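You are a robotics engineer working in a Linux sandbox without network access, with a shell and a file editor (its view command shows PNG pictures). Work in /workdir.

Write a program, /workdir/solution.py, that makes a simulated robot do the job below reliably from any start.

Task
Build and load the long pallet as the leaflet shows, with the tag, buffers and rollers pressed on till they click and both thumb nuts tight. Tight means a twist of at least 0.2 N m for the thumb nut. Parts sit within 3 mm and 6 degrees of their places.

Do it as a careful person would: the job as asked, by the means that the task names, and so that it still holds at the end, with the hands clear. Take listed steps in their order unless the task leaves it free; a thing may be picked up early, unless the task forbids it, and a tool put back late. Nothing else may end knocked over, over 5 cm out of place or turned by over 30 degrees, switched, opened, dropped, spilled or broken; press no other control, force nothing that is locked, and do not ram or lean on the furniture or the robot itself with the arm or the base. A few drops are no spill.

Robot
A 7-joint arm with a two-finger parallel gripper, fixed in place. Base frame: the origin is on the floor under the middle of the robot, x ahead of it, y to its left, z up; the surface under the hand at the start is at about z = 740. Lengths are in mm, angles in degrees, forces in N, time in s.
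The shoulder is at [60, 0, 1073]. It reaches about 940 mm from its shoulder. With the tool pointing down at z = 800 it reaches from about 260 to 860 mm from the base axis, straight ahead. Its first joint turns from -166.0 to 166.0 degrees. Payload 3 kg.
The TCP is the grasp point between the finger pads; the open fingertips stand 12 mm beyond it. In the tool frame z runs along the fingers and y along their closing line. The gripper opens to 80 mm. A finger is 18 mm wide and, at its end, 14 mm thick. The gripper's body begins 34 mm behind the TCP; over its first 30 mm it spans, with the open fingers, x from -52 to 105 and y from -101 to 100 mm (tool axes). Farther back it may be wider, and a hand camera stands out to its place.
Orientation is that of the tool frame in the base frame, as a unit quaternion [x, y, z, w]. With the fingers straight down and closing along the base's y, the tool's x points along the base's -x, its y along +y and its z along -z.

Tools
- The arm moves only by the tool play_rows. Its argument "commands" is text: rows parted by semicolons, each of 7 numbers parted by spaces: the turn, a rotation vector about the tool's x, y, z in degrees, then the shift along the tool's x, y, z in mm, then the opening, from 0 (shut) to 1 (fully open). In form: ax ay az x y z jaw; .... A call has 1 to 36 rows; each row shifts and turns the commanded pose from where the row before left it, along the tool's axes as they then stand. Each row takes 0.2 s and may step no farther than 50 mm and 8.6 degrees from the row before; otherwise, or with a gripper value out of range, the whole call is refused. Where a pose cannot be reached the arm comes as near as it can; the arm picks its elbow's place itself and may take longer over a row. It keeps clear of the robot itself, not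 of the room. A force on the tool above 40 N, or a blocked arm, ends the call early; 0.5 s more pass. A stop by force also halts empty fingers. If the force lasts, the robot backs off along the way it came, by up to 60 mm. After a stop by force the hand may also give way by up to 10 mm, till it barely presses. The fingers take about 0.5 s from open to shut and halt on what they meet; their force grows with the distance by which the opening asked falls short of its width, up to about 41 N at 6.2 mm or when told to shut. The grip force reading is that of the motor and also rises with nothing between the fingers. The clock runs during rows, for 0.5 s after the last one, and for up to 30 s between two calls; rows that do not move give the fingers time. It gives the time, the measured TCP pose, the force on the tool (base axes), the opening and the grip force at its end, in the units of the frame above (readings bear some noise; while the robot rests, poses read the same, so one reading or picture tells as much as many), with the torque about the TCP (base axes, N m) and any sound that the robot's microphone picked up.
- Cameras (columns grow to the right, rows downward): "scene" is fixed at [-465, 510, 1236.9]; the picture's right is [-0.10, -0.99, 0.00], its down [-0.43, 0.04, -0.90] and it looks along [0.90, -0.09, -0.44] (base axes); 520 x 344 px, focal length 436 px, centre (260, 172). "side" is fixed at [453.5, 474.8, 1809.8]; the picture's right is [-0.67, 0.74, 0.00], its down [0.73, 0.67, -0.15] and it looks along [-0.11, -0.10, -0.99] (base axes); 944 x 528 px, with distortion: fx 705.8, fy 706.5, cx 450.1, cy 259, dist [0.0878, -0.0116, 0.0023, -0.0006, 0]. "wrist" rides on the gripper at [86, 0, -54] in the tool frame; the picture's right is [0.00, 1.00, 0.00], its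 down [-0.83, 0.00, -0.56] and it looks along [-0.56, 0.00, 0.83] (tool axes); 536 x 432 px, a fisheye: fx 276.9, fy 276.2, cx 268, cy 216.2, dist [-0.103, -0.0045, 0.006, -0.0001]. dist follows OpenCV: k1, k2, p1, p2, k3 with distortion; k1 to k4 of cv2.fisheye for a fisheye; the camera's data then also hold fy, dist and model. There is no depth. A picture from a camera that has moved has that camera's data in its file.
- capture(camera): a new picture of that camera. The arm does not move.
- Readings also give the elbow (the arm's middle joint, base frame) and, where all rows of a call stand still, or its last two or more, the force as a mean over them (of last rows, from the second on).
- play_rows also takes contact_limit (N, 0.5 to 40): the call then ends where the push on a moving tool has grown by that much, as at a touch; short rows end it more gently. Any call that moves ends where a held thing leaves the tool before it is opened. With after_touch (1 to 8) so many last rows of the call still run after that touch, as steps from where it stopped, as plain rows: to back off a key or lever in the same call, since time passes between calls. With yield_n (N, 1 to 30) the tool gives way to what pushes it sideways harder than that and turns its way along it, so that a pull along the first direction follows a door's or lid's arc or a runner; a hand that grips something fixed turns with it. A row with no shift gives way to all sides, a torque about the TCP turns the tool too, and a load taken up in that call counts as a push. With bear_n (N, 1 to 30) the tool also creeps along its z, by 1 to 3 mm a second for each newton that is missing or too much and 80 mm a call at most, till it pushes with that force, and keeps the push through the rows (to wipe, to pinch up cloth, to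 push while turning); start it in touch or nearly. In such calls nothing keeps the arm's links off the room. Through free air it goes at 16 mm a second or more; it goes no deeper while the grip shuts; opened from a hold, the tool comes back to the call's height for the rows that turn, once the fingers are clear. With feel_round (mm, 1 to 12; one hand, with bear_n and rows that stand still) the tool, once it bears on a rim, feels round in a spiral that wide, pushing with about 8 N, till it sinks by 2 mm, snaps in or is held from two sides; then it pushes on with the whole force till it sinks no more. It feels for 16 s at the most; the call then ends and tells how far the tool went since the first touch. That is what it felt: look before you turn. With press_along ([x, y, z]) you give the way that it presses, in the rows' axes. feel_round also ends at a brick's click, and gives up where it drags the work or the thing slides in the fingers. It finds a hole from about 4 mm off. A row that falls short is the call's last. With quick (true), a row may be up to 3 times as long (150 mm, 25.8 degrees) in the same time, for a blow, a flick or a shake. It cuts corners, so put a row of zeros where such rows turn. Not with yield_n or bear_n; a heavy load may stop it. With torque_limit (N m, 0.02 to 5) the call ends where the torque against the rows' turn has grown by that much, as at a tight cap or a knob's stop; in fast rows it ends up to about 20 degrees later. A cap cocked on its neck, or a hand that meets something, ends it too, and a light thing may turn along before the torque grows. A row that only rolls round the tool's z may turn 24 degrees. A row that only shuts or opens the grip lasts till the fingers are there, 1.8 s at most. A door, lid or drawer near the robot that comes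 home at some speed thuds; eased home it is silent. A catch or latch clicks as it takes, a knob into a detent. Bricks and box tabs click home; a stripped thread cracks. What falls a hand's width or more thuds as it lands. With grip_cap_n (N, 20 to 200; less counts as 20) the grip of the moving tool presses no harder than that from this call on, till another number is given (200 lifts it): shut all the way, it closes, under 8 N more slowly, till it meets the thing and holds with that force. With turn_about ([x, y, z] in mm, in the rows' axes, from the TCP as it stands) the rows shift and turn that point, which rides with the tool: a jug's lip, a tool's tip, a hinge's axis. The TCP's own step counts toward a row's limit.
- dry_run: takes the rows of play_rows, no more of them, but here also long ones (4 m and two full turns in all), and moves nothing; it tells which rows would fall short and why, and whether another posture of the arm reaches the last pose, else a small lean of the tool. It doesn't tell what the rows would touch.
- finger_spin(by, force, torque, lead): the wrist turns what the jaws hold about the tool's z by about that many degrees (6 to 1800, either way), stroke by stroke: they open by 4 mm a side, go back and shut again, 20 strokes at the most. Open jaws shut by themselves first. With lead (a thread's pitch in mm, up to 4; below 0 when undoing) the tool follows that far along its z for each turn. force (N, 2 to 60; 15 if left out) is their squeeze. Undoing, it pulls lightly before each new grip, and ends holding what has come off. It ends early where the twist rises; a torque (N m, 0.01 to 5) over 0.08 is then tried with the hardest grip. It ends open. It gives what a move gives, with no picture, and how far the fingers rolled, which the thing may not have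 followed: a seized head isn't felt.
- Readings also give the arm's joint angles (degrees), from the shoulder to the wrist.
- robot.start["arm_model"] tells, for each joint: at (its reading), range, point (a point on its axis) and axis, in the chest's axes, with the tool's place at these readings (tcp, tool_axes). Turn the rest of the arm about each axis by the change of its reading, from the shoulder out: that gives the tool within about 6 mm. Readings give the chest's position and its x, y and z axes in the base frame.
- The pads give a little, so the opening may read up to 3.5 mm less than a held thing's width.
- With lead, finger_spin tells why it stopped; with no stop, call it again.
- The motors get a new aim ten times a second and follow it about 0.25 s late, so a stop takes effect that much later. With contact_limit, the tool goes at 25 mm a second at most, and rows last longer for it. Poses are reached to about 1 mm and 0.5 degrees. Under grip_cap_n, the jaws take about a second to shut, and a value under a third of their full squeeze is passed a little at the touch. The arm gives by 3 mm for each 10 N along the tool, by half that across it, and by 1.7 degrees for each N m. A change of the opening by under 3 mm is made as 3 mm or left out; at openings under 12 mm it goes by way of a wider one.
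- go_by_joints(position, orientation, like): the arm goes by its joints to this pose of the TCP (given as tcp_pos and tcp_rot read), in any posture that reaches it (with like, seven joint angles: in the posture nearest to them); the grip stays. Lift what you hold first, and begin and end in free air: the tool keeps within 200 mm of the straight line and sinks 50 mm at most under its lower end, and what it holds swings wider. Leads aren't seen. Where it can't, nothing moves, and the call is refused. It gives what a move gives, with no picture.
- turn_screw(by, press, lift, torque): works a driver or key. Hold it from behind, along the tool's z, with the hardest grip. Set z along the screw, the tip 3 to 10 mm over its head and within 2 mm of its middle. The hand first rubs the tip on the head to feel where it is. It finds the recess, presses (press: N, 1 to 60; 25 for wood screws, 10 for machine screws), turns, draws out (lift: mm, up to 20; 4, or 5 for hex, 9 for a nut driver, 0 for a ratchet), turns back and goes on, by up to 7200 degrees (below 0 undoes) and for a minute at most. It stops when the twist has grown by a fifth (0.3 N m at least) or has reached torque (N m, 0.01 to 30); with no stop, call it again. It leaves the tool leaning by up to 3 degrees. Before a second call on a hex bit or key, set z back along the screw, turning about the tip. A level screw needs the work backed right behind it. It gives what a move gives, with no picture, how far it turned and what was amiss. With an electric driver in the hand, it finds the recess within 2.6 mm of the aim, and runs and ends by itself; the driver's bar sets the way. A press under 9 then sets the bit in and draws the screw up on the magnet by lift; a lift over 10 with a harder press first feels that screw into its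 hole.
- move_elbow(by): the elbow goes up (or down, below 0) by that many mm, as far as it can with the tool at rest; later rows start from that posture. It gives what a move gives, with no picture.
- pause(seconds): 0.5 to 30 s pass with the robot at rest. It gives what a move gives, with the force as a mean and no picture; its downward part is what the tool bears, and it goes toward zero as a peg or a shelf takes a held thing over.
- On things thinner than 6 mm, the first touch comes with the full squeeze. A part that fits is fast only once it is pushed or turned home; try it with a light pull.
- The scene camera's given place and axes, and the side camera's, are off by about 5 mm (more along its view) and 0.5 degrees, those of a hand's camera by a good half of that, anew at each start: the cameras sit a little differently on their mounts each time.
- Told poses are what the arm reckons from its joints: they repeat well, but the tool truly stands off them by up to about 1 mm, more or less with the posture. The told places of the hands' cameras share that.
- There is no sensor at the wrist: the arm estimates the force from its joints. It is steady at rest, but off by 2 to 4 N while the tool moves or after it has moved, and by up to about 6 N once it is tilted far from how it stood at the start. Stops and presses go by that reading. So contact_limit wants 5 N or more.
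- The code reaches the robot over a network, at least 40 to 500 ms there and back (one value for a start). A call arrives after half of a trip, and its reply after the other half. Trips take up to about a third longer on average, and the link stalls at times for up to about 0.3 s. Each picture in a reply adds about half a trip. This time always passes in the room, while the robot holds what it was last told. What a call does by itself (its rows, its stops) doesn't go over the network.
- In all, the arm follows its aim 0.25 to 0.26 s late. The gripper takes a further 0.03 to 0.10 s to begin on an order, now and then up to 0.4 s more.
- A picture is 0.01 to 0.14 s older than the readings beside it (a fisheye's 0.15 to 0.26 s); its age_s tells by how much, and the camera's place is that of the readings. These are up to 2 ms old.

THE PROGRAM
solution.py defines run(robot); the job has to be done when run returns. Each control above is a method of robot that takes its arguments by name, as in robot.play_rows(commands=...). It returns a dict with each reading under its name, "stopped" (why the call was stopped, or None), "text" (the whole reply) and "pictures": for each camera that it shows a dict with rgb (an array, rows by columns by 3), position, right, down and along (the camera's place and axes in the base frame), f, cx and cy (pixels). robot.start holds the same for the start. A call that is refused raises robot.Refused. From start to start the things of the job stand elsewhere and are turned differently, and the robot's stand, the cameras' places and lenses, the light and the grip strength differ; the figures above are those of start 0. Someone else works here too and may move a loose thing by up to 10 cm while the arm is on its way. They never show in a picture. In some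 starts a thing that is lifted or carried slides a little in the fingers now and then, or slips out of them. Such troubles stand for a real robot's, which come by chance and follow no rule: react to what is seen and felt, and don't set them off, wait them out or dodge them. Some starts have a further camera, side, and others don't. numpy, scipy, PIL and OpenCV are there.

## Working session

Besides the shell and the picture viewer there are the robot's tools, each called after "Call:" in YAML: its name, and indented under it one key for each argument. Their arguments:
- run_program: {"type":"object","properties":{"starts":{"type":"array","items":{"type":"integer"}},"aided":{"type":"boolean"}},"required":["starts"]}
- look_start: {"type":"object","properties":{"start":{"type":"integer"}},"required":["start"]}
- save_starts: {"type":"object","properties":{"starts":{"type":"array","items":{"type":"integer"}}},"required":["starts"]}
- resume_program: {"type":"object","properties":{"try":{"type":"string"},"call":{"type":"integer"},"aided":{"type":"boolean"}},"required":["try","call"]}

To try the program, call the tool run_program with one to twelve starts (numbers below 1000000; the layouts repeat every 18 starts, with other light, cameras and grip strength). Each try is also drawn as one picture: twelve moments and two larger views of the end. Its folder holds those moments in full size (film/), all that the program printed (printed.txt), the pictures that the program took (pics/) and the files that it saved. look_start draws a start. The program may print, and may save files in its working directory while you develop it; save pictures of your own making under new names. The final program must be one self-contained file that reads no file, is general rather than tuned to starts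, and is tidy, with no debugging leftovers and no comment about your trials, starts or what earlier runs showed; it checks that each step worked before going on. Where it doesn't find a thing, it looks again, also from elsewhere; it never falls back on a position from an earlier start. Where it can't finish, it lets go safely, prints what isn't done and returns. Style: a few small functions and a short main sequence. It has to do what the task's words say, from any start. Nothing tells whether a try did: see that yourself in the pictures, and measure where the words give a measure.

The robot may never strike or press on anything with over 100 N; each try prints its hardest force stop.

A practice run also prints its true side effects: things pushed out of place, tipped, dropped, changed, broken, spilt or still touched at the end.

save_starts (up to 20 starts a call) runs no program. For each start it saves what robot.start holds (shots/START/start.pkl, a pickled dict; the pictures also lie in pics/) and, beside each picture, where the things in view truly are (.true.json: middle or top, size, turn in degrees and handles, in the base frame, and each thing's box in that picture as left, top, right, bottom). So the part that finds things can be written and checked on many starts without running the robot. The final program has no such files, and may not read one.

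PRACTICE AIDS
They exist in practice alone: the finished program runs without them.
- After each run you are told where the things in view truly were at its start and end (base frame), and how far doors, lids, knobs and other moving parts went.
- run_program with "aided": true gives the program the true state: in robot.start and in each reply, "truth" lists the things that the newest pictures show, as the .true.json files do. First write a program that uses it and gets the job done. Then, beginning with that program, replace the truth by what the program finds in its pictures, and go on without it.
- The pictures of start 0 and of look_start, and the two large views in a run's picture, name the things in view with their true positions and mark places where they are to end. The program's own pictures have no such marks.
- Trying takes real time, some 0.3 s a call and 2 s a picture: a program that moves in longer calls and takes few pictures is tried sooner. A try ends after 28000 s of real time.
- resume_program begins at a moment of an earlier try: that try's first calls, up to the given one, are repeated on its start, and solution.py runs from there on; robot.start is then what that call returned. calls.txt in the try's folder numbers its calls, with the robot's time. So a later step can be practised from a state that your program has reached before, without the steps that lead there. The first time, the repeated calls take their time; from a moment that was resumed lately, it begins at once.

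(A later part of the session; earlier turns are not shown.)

```bash
cd /workdir && wc src/*.py && cat src/10_geometry.py src/20_shapes.py src/30_pictures.py
```

```text
  176   803  6260 src/10_geometry.py
  143   952  6635 src/20_shapes.py
  111   756  5456 src/30_pictures.py
  169   915  7361 src/40_arm.py
   89   600  4649 src/50_find.py
  432  2999 23756 src/55_bench.py
  116   868  7223 src/57_lost.py
  229  1798 12936 src/60_plan.py
  294  1585 14159 src/70_job.py
   99   424  3694 src/80_main.py
 1858 11700 92129 total
"""Builds and loads the long pallet, guided by edge models fitted to wrist pictures.

Lengths are in mm and angles in degrees. Poses are 4x4 matrices, in the base frame unless said.
"""
from collections import Counter
from contextlib import suppress
from dataclasses import dataclass, replace
from functools import lru_cache
from itertools import product

import cv2
import numpy as np
from numpy.linalg import inv, norm
from scipy.spatial.transform import Rotation

UP = np.array([0.0, 0.0, 1.0])
random = np.random.default_rng(0)


class Trouble(Exception):
    """A step did not work."""


# ---------------------------------------------------------------- geometry

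def frame(pos=(0, 0, 0), turn=(0, 0, 0)):
    """The pose with this position and rotation vector."""
    T = np.eye(4)
    T[:3, :3] = cv2.Rodrigues(np.radians(np.asarray(turn, float)))[0]
    T[:3, 3] = pos
    return T


def spin(angle):
    return frame(turn=(0, 0, angle))


def at(T, points):
    return np.asarray(points, float) @ T[:3, :3].T + T[:3, 3]


def shifted(T, by):
    return frame(by) @ T


def turn_of(T):
    return Rotation.from_matrix(T[:3, :3]).as_rotvec(degrees=True)


def bearing(v):
    return np.degrees(np.arctan2(v[..., 1], v[..., 0]))


def angle_between(a, b):
    return np.degrees(np.arctan2(norm(np.cross(a, b)), np.dot(a, b)))


def first(pair):
    return pair[0]


def second(pair):
    return pair[1]


def rect(w, h, x=0.0, y=0.0):
    return np.array([(-1, -1), (1, -1), (1, 1), (-1, 1)]) * (w / 2, h / 2) + (x, y)


def disc(d, x=0.0, y=0.0, n=24):
    a = np.arange(n) * 2 * np.pi / n
    return np.stack([np.cos(a), np.sin(a)], 1) * d / 2 + (x, y)


def grid(*axes):
    return np.stack(np.meshgrid(*axes, indexing="ij"), -1)


class Shape:
    """Convex prisms and marks on their faces, with their edges sampled into points."""

    def __init__(self, step=2.0):
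        self.step = step
        self.solids = []
        self.edges = np.zeros((0, 13))  # point, direction, normals of both faces, sharpness

    def _edge(self, a, b, one, two, sharp, T):
        count = max(1, int(norm(b - a) / self.step))
        points = at(T, a + np.outer((np.arange(count) + 0.5) / count, b - a))
        axes = np.array([(b - a) / norm(b - a), one, two]) @ T[:3, :3].T
        rows = np.c_[points, np.tile(np.r_[axes.ravel(), sharp], (count, 1))]
        self.edges = np.vstack([self.edges, rows])

    def mark(self, outline, z, facing=1):
        for a, b in zip(outline, np.roll(outline, -1, 0)):
            self._edge(np.r_[a, z], np.r_[b, z], facing * UP, facing * UP, True, np.eye(4))
        return self

    def bore(self, d, height, x=0.0, y=0.0):
        return self.mark(disc(d, x, y, 16), height).mark(disc(d, x, y, 16), 0, -1)

    def solid(self, rings, T=np.eye(4), foot=True, sides=True):
        """Adds the convex solid through the rings, (outline, z) from the lowest up."""
        p = np.array([np.c_[outline, np.full(len(outline), z)] for outline, z in rings])
        along = np.roll(p, -1, 1) - p
        faces = np.cross(along[:-1], p[1:] - p[:-1])
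        faces /= norm(faces, axis=2)[..., None]
        for k, i in np.ndindex(p.shape[:2]):
            last = k == len(faces)
            below, above = faces[k - 1, i] if k else -UP, UP if last else faces[k, i]
            if k or foot:
                self._edge(p[k, i], p[k, i] + along[k, i], below, above, last or not k, T)
            if sides and not last:
                self._edge(p[k, i], p[k + 1, i], above, faces[k, i - 1], above @ faces[k, i - 1] < 0.7, T)
        normals = np.vstack([*faces, UP, -UP]) @ T[:3, :3].T
        offsets = np.r_[(faces * p[:-1]).sum(2).ravel(), p[-1, 0, 2], -p[0, 0, 2]] + normals @ T[:3, 3]
        self.solids.append((normals, offsets, at(T, p.reshape(-1, 3))))
        return self

    def prism(self, outline, low, high, T=np.eye(4), **edges):
        return self.solid([(outline, low), (outline, high)], T, **edges)

    def lathe(self, *profile, n=24):
        """Adds a round solid given as (diameter, z)."""
        return self.solid([(disc(d, n=n), z) for d, z in profile])

    def corners(self):
        return np.vstack([corners for _, _, corners in self.solids])

    def size(self):
        return np.ptp(self.corners(), axis=0)

    def middle(self):
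        return self.corners().min(0) + self.size() / 2

    def flip(self):
        """The turn that stands it on its head in the same place."""
        return frame(self.middle(), (0, 180, 0)) @ frame(-self.middle())

    def apart(self, A, B):
        """The farthest that a corner lies apart at the two poses."""
        return norm(at(A, self.corners()) - at(B, self.corners()), axis=1).max()

    def skin(self, step):
        """Points all over the surface."""
        points = [self.edges[:, :3], self.corners()]
        for normals, offsets, corners in self.solids:
            box = grid(*(np.linspace(a, b, int((b - a) / step) + 2) for a, b in zip(corners.min(0), corners.max(0))))
            depth = (offsets - box @ normals.T).min(-1)
            points.append(box[(-0.01 < depth) & (depth < step / 2)])
        points = np.vstack(points)
        return points[np.unique(np.rint(points / (step / 2)), axis=0, return_index=True)[1]]

    def plus(self, other):
        both = Shape(self.step)
        both.solids, both.edges = self.solids + other.solids, np.vstack([self.edges, other.edges])
        return both

    def contains(self, points):
        return np.any([(points @ normals.T < offsets).all(1) for normals, offsets, _ in self.solids], axis=0)

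    def hides(self, points, eye):
        hidden = np.zeros(len(points), bool)
        for normals, offsets, _ in self.solids:
            rate = (eye - points) @ normals.T
            t = (offsets - 0.15 - points @ normals.T) / np.where(np.abs(rate) < 1e-9, 1e-9, rate)
            hidden |= np.where(rate < -1e-9, t, 0).max(1) < np.where(rate >= -1e-9, t, 1).min(1)
        return hidden

    def seen_edges(self, eye):
        e = self.edges
        sight = eye - e[:, :3]
        one, two = (sight * e[:, 6:9]).sum(1) > 0, (sight * e[:, 9:12]).sum(1) > 0
        e = e[np.where(e[:, 12] > 0, one | two, one != two), :6]
        return e if len(self.solids) == 1 else e[~self.hides(e[:, :3], eye)]



# ---------------------------------------------------------------- the kit

PLATE_SIZE = (260, 132)
BOARD_SIZE, BOARD_MIDDLE = (700, 270), (0, -35)  # the kit board under the pallet, in the pallet's frame
LABEL_SIZE, LABEL_MIDDLE = (120, 26), (0, -160)  # the board's white label, with a margin
BOARD_TOP, TABLE_TOP = -17.2, -25.2
BOARD_TINT, TABLE_TINT = (0, 0, -0.1), (-0.24, 0.23, -0.4)
LEAFLET_SIZE, LEAFLET_LEAN = (420, 297), 25
NEST_FLOOR = 12.0  # of a block, on which the strips lie and the nuts bear
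THREAD_PITCH = 1.25
NUT_TWIST, NUT_PROOF = 0.3, 0.22  # N m: with which a nut is run down, and which it then has to bear
FINGERTIP = 11.7


def pallet_shape():
    """The plate, with the origin in the middle of its top and y toward its back."""
    s = Shape(3).prism(rect(*PLATE_SIZE), -12, 0, foot=False, sides=False)
    s.mark(disc(21, -94), 0).mark(rect(30, 12, 40, -58), 0).prism(rect(25.2, 11.2, -40, -60), 0, 9)
    for j in (-1, 1):
        s.mark(disc(8.5, -62, 29 * j, 16), 0).prism(disc(7.8, 62, 29 * j, 16), 0, 24.3, foot=False)
        for i in (-1, 1):
            s.prism(disc(6.6, 114 * i, 50 * j, 16), 0, 18, foot=False)
            s.prism(disc(13.7, 114 * i, 50 * j, 16), 0, 1.8, foot=False, sides=False)
            s.prism(disc(3.8, 122 * i, 10 * j, 12), 0, 13, foot=False)
    return s


def tag_shape():
    return Shape(1.5).lathe((20, 0), (20, 20), (18.6, 20.7)).mark(disc(13), 20.7).mark(disc(11), 20.7)


def buffer_shape():
    return Shape().prism(rect(16, 36), 0, 18).bore(5.5, 18, 0, 10).bore(5.5, 18, 0, -10)


def roller_shape():
    return Shape(1.5).lathe((22, 0), (22, 14)).bore(8, 14)


def flag_shape():
    arc = [(9.5 * np.cos(a), 30 + 9.5 * np.sin(a)) for a in np.linspace(0, np.pi, 13)]
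    return Shape(1.5).prism(np.array([(-9.5, 0), (9.5, 0), *arc]), -2.5, 2.5, frame(turn=(90, 0, 0)))


def dowel_shape():
    return Shape(1.5).lathe((6.2, 0), (8, 0.9), (8, 33.1), (6.2, 34), n=16)


def block_shape():
    s = Shape(3).prism(rect(150, 38), 0, NEST_FLOOR).bore(8.6, NEST_FLOOR, 62).bore(8.6, NEST_FLOOR, -62)
    for i in (-1, 1):
        s.prism(rect(95, 2.8, 0, 17.1 * i), NEST_FLOOR, 16, foot=False, sides=False)
        s.prism(rect(2.8, 31.4, 46.1 * i), NEST_FLOOR, 16, sides=False)
    return s


def nut_shape():
    return Shape(1.5).lathe((16, 0), (16, 6)).lathe((26, 6), (26, 16)).bore(8.4, 16)


def strip_shape():
    s = Shape().prism(rect(88, 30), 0, 16)
    for terminal in np.arange(12) - 5.5:
        s.mark(rect(4.6, 7, 7.2 * terminal), 15.5)
    return s


def finger_shape(width, grow=0.0):
    """Both fingers in the tool frame, at this opening."""
    s = Shape(4)
    for side in (frame(turn=(0, -90, 0)), spin(180) @ frame(turn=(0, -90, 0))):
        tip = np.array([(-7.0, 0), (FINGERTIP, 0), (FINGERTIP, 14.3), (-7, 14.3)])
        shank = np.array([(-36.0, 12), (-23, 12), (-7, 5), (-7, 14.3), (-23, 26), (-36, 26)])
        for outline in (tip, shank):
            s.prism(outline + (0, width / 2), -9 - grow, 9 + grow, side)
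    return s


def hand_shape():
    """The gripper's body, its camera and the flange, in the tool frame."""
    s = Shape(6).prism(rect(41, 202), -100, -34).prism(disc(88), -260, -100).prism(disc(56, -43, -43), -138, -103)
    camera = np.array([(30.0, -94), (86, -86), (105, -64), (95, -46), (30, -84)])
    s.prism(rect(22, 34, -41), -82, -40).prism(camera, -17, 17, frame(turn=(90, 0, 0)))
    return s.prism(disc(125), -270, -160)


@dataclass(eq=False)
class Kind:
    """A kind of part. Its frame has the origin in the middle of its foot, and z up as it is fitted."""
    name: str
    shape: Shape
    tint: tuple  # redness, blueness and brightness against the board's colour
    seats: list  # its places on the pallet
    mouth: float  # the height of its foot over the pallet at which it begins to go on or in
    tip: float  # how far the fingertips keep above its foot
    rests: tuple = ()  # turns that lay it on its other sides
    is_round: bool = False
    even: bool = False  # its outline is the same either way up
    pattern: bool = False  # its top has a pattern and its foot has none
    flips: bool = False  # it may be fitted either way up
    clicks: bool = False
    force: float = 8.0  # with which it is pushed on while it is held
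    stand: Shape = None  # the holder that it comes in
    waist: float = 0.0  # the height from which on it has its full width

    def is_long(self):
        return self.shape.size()[0] > 50

    def most_lean(self):
        """How far the hand may lean while it fits the part. One that can't be stood up on the board needs more."""
        return 70 if self.stand else 25

    def allowance(self):
        """How far above its seat it may stop under a light push, and yet be on its way in."""
        return 3 if self.clicks else 1.5

    def turns(self):
        """The turns that leave it looking the same."""
        spins = [spin(a) for a in range(0, 360, 15 if self.is_round else 180)]
        return spins + [self.shape.flip() @ S for S in spins if self.flips]


PALLET, HAND = pallet_shape(), hand_shape().skin(14)
BOARD = Shape(1000).prism(rect(*BOARD_SIZE, *BOARD_MIDDLE), TABLE_TOP, BOARD_TOP)
SIDE, END, OVER = (0, 90, 0), (90, 0, 0), (0, 180, 0)
TAG = Kind("tag", tag_shape(), (0.11, -0.64, -0.25), [(-94, 0, -8)], 0, 10, (SIDE,),
           is_round=True, even=True, pattern=True, clicks=True)
BUFFER = Kind("buffer", buffer_shape(), (0.72, 0.1, -0.85), [(-122, 0, 0), (122, 0, 0)], 13, 5.5, (SIDE, END),
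              even=True, clicks=True, force=22)
ROLLER = Kind("roller", roller_shape(), (-0.03, 0.06, 0.1), [(x, y, 2) for y in (50, -50) for x in (-114, 114)], 18, 3,
              (SIDE,), is_round=True, even=True, clicks=True, force=22)
FLAG = Kind("flag", flag_shape(), (-0.08, 0.2, -0.7), [(-40, -60, 0)], 9, 14, (END, SIDE),
            stand=Shape().prism(rect(26, 12), 0, 9))
DOWEL = Kind("dowel", dowel_shape(), (-0.04, 0.12, -0.45), [(-62, 29, -10), (-62, -29, -10)], 0, 18, (SIDE,),
             is_round=True, even=True, flips=True, stand=Shape().lathe((18, 0), (18, 15)))
BLOCK = Kind("nest block", block_shape(), (-0.08, 0.22, -0.9), [(0, 29, 0), (0, -29, 0)], 24.3, 2.5)
NUT = Kind("thumb nut", nut_shape(), (0.13, -0.38, -0.4), [(62, 29, 20.5), (62, -29, 20.5)], 24.3, 7.5,
           (SIDE, OVER, (0, 50, 0)), is_round=True, waist=6)
BLUE = Kind("blue strip", strip_shape(), (-0.33, 0.45, -0.7), [(0, 29, NEST_FLOOR)], 16, 7.5, even=True, pattern=True)
ORANGE = replace(BLUE, name="orange strip", tint=(0.38, -0.19, -0.55), seats=[(0, -29, NEST_FLOOR)])
STEPS = (TAG, BUFFER, ROLLER, FLAG, DOWEL, BLOCK, NUT, BLUE, ORANGE)

# ---------------------------------------------------------------- pictures

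class View:
    """A wrist picture. `told` is the camera's pose as told, `eye` as calibrated."""

    def __init__(self, picture, correction=np.eye(4), covers=()):
        self.rgb = cv2.GaussianBlur(picture["rgb"].astype(np.float32), (0, 0), 0.6)
        self.focal = np.array([picture["f"], picture.get("fy", picture["f"])])
        self.centre = np.array([picture["cx"], picture["cy"]])
        self.lens = np.r_[np.asarray(picture["dist"], float)[::-1], 1]
        u, _, vt = np.linalg.svd(np.array([picture["right"], picture["down"], picture["along"]], float).T)
        self.told = frame(picture["position"])
        self.told[:3, :3] = u @ vt
        self.eye = self.told @ correction
        self.covers = list(covers)  # (shape, pose) of what is known to stand in the way

    def pixels(self, q):
        """Where points given in the camera's frame show."""
        r = np.hypot(q[..., 0], q[..., 1]) + 1e-9
        t = np.arctan2(r, q[..., 2])
        return q[..., :2] * (t * np.polyval(self.lens, t * t) / r)[..., None] * self.focal + self.centre

    def colours(self, px):
        px = px.astype(np.float32)
        return cv2.remap(self.rgb, px[..., 0], px[..., 1], cv2.INTER_LINEAR, borderMode=cv2.BORDER_REPLICATE)

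    def shows(self, q, covers=()):
        """Which points (camera frame) lie within the lens's circle, above the hand and behind no cover."""
        px = self.pixels(q)
        x, y = np.moveaxis(px - self.centre, -1, 0)
        shown = (np.hypot(x, y) < 258) & (px[..., 1] > 6) & (y < 180 - x * x / 620) & (q[..., 2] > 0)
        for shape, pose in [*self.covers, *covers]:
            T = inv(pose) @ self.eye
            shown[shown] = ~shape.hides(at(T, q[shown]), T[:3, 3])
        return shown

    def onto(self, points):
        """The colours seen at a sheet of points, and which of them are in view."""
        q = at(inv(self.eye), points)
        return self.colours(self.pixels(q)), self.shows(q)


def match_edges(view, shape, T, reach, covers):
    """For the shape's edges at T (camera frame): points, the pixels found for them, normals, strengths."""
    e = shape.seen_edges(inv(T)[:3, 3])
    e = e[view.shows(at(T, e[:, :3]), covers)]
    if not len(e):
        return np.zeros((0, 3)), np.zeros((0, 2)), np.zeros((0, 2)), np.zeros(0)
    px = view.pixels(at(T, e[:, :3]))
    along = view.pixels(at(T, e[:, :3] + 0.1 * e[:, 3:])) - px
    along /= norm(along, axis=1)[:, None] + 1e-12
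    normal = along[:, ::-1] * (-1, 1)
    s = np.arange(-np.ceil(2 * reach) - 2, np.ceil(2 * reach) + 3) / 2
    line = px[:, None] + s[:, None] * normal[:, None]
    colour = sum(view.colours(line + k * along[:, None]) for k in (-1, 0, 1)) / 3
    slope = norm(colour[:, 2:] - colour[:, :-2], axis=2) / (colour.mean((1, 2))[:, None] + 60)
    middle = slope[:, 1:-1]
    peak = np.where((middle >= slope[:, :-2]) & (middle > slope[:, 2:]), middle, 0)
    k = (np.sqrt(peak) * np.exp(-0.7 * (s[2:-2] / reach) ** 2)).argmax(1)
    i = np.arange(len(k))
    a, b, c = slope[i, k], slope[i, k + 1], slope[i, k + 2]
    found = s[k + 2] + 0.25 * np.clip((c - a) / (2 * b - a - c + 1e-9), -1, 1)
    return e[:, :3], px + found[:, None] * normal, normal, np.clip((peak[i, k] - 0.012) / 0.05, 0, 1)


def adjust(views, shape, poses, spread, reaches, covers=(), start=0.0):
    """Finds the x for which the shape at poses(x), one for each camera, lies on the pictures' edges.

    Returns x and the share of the shape's edges that the pictures bear out.
    """
    spread = np.asarray(spread, float)
    x = start + np.zeros(len(spread))
    for reach in reaches:
        matches = [match_edges(v, shape, T, reach, covers) for v, T in zip(views, poses(x))]
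        strength = np.concatenate([m[3] for m in matches])
        if len(strength) < 12:
            return x, 0.0

        def misses(y):
            return np.concatenate([((v.pixels(at(T, points)) - px) * normal).sum(1)
                                   for v, T, (points, px, normal, _) in zip(views, poses(y), matches)])

        miss = misses(x)
        J = np.stack([(misses(x + 1e-3 * unit) - miss) / 1e-3 for unit in np.eye(len(x))], 1)
        weight = strength
        for _ in range(6):
            step = -np.linalg.solve(J.T @ (J * weight[:, None]) + np.diag(spread ** -2),
                                    J.T @ (weight * miss) + x / spread ** 2)
            left = miss + J @ step
            weight = strength / (1 + (left / (0.4 * reach)) ** 2) ** 2
        x = x + step
    return x, float(np.mean(strength * np.exp(-(left / 0.8) ** 2)))


def fit(views, shape, pose, spread, reaches=(5, 3, 2, 1.5), covers=(), axes=np.eye(4), hops=0):
    """Refines a pose, and does so again after each of some random hops from the best so far.

    The spread tells how far it may shift along, and turn about, the given axes.
    """
    pivot = axes.copy()
    pivot[:3, 3] = at(pose, shape.middle())
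    local = inv(pivot) @ pose
    to_camera = [inv(v.eye) @ pivot for v in views]
    x, quality = np.zeros(6), 0.0
    for size in (0, *random.choice([0.25, 0.7], hops)):
        found = adjust(views, shape, lambda y: [T @ frame(y[:3], y[3:]) @ local for T in to_camera],
                       spread, reaches, covers, x + size * random.normal(0, spread))
        x, quality = max((x, quality), found, key=second)
    return pivot @ frame(x[:3], x[3:]) @ local, quality
```

```bash
cd /workdir && cat src/40_arm.py src/50_find.py
```

```text
# ---------------------------------------------------------------- the arm

SHOULDER = np.array([60.0, 0.0, 1073.0])
DOWN = frame(turn=(0, 180, 0))  # fingers down, the hand's camera looking toward +x
YAW_MIDDLE, YAW_PLAY = 45, 155  # the last joint's range, as the hand's yaw against the arm's bearing


def hand_pose(pos, yaw, lean=0.0):
    """Fingers down, the camera looking toward `yaw` and the fingertips leaning that way."""
    return frame(pos, (0, 0, yaw)) @ DOWN @ frame(turn=(0, -lean, 0))


def wrist_from_shoulder(T):
    return T[..., :3, 3] - 207 * T[..., :3, 2] - SHOULDER


def slack(T):
    """How much farther the arm could stretch at these tool poses."""
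    way = wrist_from_shoulder(T)
    along = (way * T[..., :3, 2]).sum(-1)
    return 719 - np.hypot(along, np.sqrt((way * way).sum(-1) - along ** 2) - 88)


def wound(T):
    """How far these tool poses turn the last joint from the middle of its range."""
    M = T @ DOWN
    yaw = np.degrees(np.arctan2(M[..., 1, 0] - M[..., 0, 1], M[..., 0, 0] + M[..., 1, 1]))
    return (yaw - bearing(T[..., :3, 3] - SHOULDER) - YAW_MIDDLE + 180) % 360 - 180


def lean_of(T):
    return np.degrees(np.arccos(np.clip(-T[..., 2, 2], -1, 1)))


def nearest_in_reach(T, spare=12.0):
    """The pose itself, or one moved toward the robot till the arm reaches it."""
    inward = (SHOULDER - T[:3, 3]) * (1, 1, 0)
    while slack(T) < spare:
        T = shifted(T, 2 * inward / norm(inward))
    return T


def between(A, B, step=45.0, turn_step=8.2):
    """Poses from A to B, each one row from the last, that keep the last joint within its range."""
    yaw_a, yaw_b = (wound(T) + YAW_MIDDLE + bearing(T[:3, 3] - SHOULDER) for T in (A, B))
    lean_a, lean_b = turn_of(spin(-yaw_a) @ A @ DOWN), turn_of(spin(-yaw_b) @ B @ DOWN)
    turn = abs(yaw_b - yaw_a) + norm(lean_b - lean_a)
    count = max(1, int(np.ceil(max(norm(B[:3, 3] - A[:3, 3]) / step, turn / turn_step))))
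    return [frame(A[:3, 3] + f * (B - A)[:3, 3], (0, 0, yaw_a + f * (yaw_b - yaw_a)))
            @ frame(turn=lean_a + f * (lean_b - lean_a)) @ DOWN for f in np.arange(1, count + 1) / count]


def route(A, B, step=45.0):
    """As `between`, but bent toward the robot where the arm would have to stretch farther than at either end."""
    poses, spare = [A], np.clip(min(slack(A), slack(B)) - 0.1, 2, 20)
    for P in between(A, B, step):
        poses += between(poses[-1], nearest_in_reach(P, spare), 49, 8.5)
    return poses[1:]


class Arm:
    """Keeps the commanded pose (`aim`) and turns poses into rows."""

    def __init__(self, robot):
        self.robot = robot
        self.clicks = 0
        self.read(robot.start)
        self.aim = self.pose
        self.opening = min(self.width, 80.0)
        self.correction = np.eye(4)
        self.mount = inv(self.pose) @ View(robot.start["pictures"]["wrist"]).told

    def read(self, reply):
        self.pose = frame(reply["tcp_pos"], Rotation.from_quat(reply["tcp_rot"]).as_rotvec(degrees=True))
        self.width = reply["gripper_width"]
        self.clicks += any(sound in str(reply.get("heard")) for sound in ("snap", "click"))
        return reply.get("stopped")

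    def rows(self, poses):
        steps = [inv(A) @ B for A, B in zip([self.aim, *poses], poses)]
        return "; ".join(" ".join(f"{v:.4f}" for v in (*turn_of(S), *S[:3, 3], self.opening / 80)) for S in steps)

    def play(self, poses, **options):
        """Runs through the poses. Returns why the arm was stopped, or None."""
        for start in range(0, len(poses), 36):
            batch = poses[start:start + 36]
            stop = self.read(self.robot.play_rows(commands=self.rows(batch), **options))
            self.aim = self.pose if stop or "bear_n" in options else batch[-1]
            if stop and "left the tool" in stop:
                raise Trouble("the part slipped out of the fingers")
            if stop:
                return stop
        return None

    def move(self, *targets, step=45.0):
        """Goes through free air from target to target, with a short rest at each, and makes sure that it arrives."""
        for stages in (targets, targets[-1:]):
            poses = [self.aim]
            for T in stages:
                poses += route(poses[-1], T, step)
                poses.append(poses[-1])
            stop = self.play(poses[1:])
            if not stop and self.miss() > 2.5:
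                stop = self.play([self.aim] * 3)
            if not stop and self.miss() <= 2.5:
                return
            self.aim = self.pose
            if stop:
                break
        raise Trouble(f"the arm did not get through ({stop or 'it fell short'})")

    def miss(self):
        """How far the hand is from its aim, with a degree counting as a millimetre."""
        return max(norm((self.aim - self.pose)[:3, 3]), norm(turn_of(inv(self.aim) @ self.pose)))

    def push(self, by, force, step=2.5):
        """Shifts the hand till it meets that force. Tells whether it did."""
        return self.play(between(self.aim, shifted(self.aim, by), step), contact_limit=force) is not None

    def feel(self, width, force):
        """Feels round for the way down, then pushes on with that force."""
        self.play([self.aim] * 3, bear_n=force, feel_round=width, press_along=list(-self.aim[2, :3]))

    def draw(self, by, force):
        """Shifts the hand while it bears down with that force."""
        poses = between(self.aim, shifted(self.aim, by), 3)
        self.play([self.aim] * 3 + poses, bear_n=force, press_along=list(-self.aim[2, :3]))

    def centre(self, target, axis):
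        """Shifts the hand till its measured position lies on the line through the target along the axis."""
        for _ in range(3):
            miss = (target - self.pose)[:3, 3]
            miss -= axis * (miss @ axis)
            if norm(miss) < 0.35:
                return
            self.move(shifted(self.aim, miss))

    def grip(self, opening):
        self.opening = float(np.clip(opening, 0, 80))
        self.play([self.aim] * 2)

    def roll(self, by, step, **options):
        """Turns the hand about the fingers' direction. Returns as `play` does."""
        return self.play([self.aim @ spin(a) for a in np.linspace(0, by, int(abs(by) / step) + 2)[1:]], **options)

    def screw(self, by):
        """Turns the nut between the fingers, stroke by stroke. Returns how far they rolled and whether it resisted."""
        reply = self.robot.finger_spin(by=by, force=20, torque=NUT_TWIST, lead=THREAD_PITCH * np.sign(by))
        stop = self.read(reply)
        self.aim, self.opening = self.pose, self.width
        if by < 0:
            self.grip(self.width + 10)
        self.roll(-YAW_MIDDLE - reply["joint angles"][6], 20)
        return abs(reply["fingers rolled"]), stop is not None

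    def reaches(self, *targets):
        """Asks the robot whether it can go through these poses."""
        poses = [self.aim]
        for T in targets:
            poses += route(poses[-1], T)[::-3][::-1]
        return "would fall short" not in self.robot.dry_run(commands=self.rows(poses[1:]))

    def look(self):
        view = View(self.robot.capture(camera="wrist")["pictures"]["wrist"], self.correction)
        view.tool = view.told @ inv(self.mount)
        view.covers = [(finger_shape(self.width, 1.5), view.tool)]
        return view

# ---------------------------------------------------------------- finding the pallet

def warmth(rgb):
    """High on the beige board, low on the blue table."""
    return (rgb[..., 0] - rgb[..., 2]) / (rgb.sum(-1) + 30)


def pallet_guesses(view, table_z, cell=6.0):
    """Poses at which a grey plate lies on a beige board that lies on a blue table, best first."""
    middle = view.eye[:3, 3] + view.eye[:3, 2] * (table_z - view.eye[2, 3]) / view.eye[2, 2]
    span = np.arange(-100, 100) * cell
    points = grid(middle[0] + span, middle[1] + span, [table_z + 15])[:, :, 0]
    rgb, shown = view.onto(points)
    shown = shown.astype(np.float32)
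    warm = warmth(rgb) * shown
    layers = np.dstack([shown, warm, warm ** 2])
    guesses = []
    for yaw in range(0, 360, 4):
        local = at(spin(-yaw), grid(span[30:-29], span[30:-29], [0])[:, :, 0])[..., :2]
        plate = (np.abs(local) - (130, 66)).max(-1)
        board = (np.abs(local - BOARD_MIDDLE) - np.divide(BOARD_SIZE, 2)).max(-1)
        means, scatter = [], 1e-4
        for zone, least in ((plate < 0, 0.7), ((0 < plate) & (plate < 50) & (board < 0), 0.4),
                            ((0 < board) & (board < 30), 0.3)):
            sums = cv2.filter2D(layers, -1, (zone / zone.sum()).astype(np.float32), borderType=cv2.BORDER_CONSTANT)
            share = np.where(sums[..., 0] > least, sums[..., 0], np.nan)
            means.append(sums[..., 1] / share)
            scatter = scatter + np.abs(sums[..., 2] / share - means[-1] ** 2)
        score = np.nan_to_num(np.minimum(means[1] - means[0], means[0] - means[2]) / np.sqrt(scatter))
        best = np.unravel_index(score.argmax(), score.shape)
        guesses.append((score[best], frame((*points[best][:2], table_z - TABLE_TOP), (0, 0, yaw))))
    return [pose for score, pose in sorted(guesses, key=lambda g: -g[0])[:4] if score > 0]


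def spot_pallet(view, table_z):
    fits = [fit([view], PALLET, pose, (15, 15, 8, 0.3, 0.3, 4), (9, 7, 5, 3, 2, 1.5))
            for pose in pallet_guesses(view, table_z)]
    return max(fits, key=second, default=(None, 0.0))


def over(pallet, pos, yaw=0.0, lean=0.0, roll=0.0):
    """A hand pose given in the pallet's frame; at yaw 0 the camera looks toward the pallet's back."""
    pose = hand_pose(at(pallet, pos), bearing(pallet[:3, 1]) + yaw, lean) @ frame(turn=(roll, 0, 0))
    return nearest_in_reach(pose)


def find_pallet(arm):
    """Looks from where the hand is, then round the robot; every find is checked from above."""
    table_z = 740.0
    scene = arm.robot.start["pictures"]["scene"]
    watched = scene["position"] + scene["along"] * (table_z - scene["position"][2]) / scene["along"][2]
    for turn in (None, 0, 35, -35, 70, -70):
        if turn is not None:
            yaw = bearing(watched - SHOULDER) + turn
            arm.move(hand_pose(at(frame(SHOULDER * (1, 1, 0), (0, 0, yaw)), (480, 0, 1070)), yaw))
        pallet, quality = spot_pallet(arm.look(), table_z)
        if quality < 0.3:
            continue
        yaw = bearing(pallet[:3, 3] - SHOULDER)
        arm.move(nearest_in_reach(hand_pose(at(frame(pallet[:3, 3], (0, 0, yaw)), (-50, 0, 210)), yaw)))
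        view = arm.look()
        pallet, quality = max((fit([view], PALLET, pallet @ spin(a), (10, 10, 8, 0.3, 0.3, 3), (9, 7, 5, 3, 2, 1.5))
                               for a in (0, 180)), key=second)
        if quality > 0.45:
            return pallet
    raise Trouble("the pallet was not found")


def calibrate(arm, pallet):
    """Finds how the hand's camera truly sits from views of the pallet. Returns the pallet's pose and the views."""
    views, mounts = [], []
    for pos, *angles in (((0, -5, 85), -80), ((-35, -10, 90), -10, 0, 22), ((0, -10, 80), 0, 20),
                         ((35, -10, 90), 10, 0, -22), ((0, -5, 85), 90), ((0, -60, 85), 160)):
        arm.move(*[over(pallet, pos, *angles)] * 2)
        views.append(arm.look())
        mounts.append(inv(arm.pose) @ views[-1].told)
    arm.mount = frame(np.mean(mounts, 0)[:3, 3], np.mean([turn_of(m) for m in mounts], 0))
    pallet = frame(pallet[:3, 3], (0, 0, bearing(pallet[:3, 0])))
    x, quality = adjust(views, PALLET,
                        lambda y: [inv(v.told @ frame(y[6:9], y[9:])) @ pallet @ frame(y[:3], y[3:6]) for v in views],
                        (8, 8, 8, 1e-3, 1e-3, 1, 4, 4, 5, 0.5, 0.5, 0.5), (14, 11, 8, 6, 4, 3, 2, 1.5, 1.5))
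    if quality < 0.45:
        raise Trouble("the hand's camera could not be calibrated")
    arm.correction = frame(x[6:9], x[9:])
    for view in views:
        view.eye = view.told @ arm.correction
    return pallet @ frame(x[:3], x[3:6]), views
```

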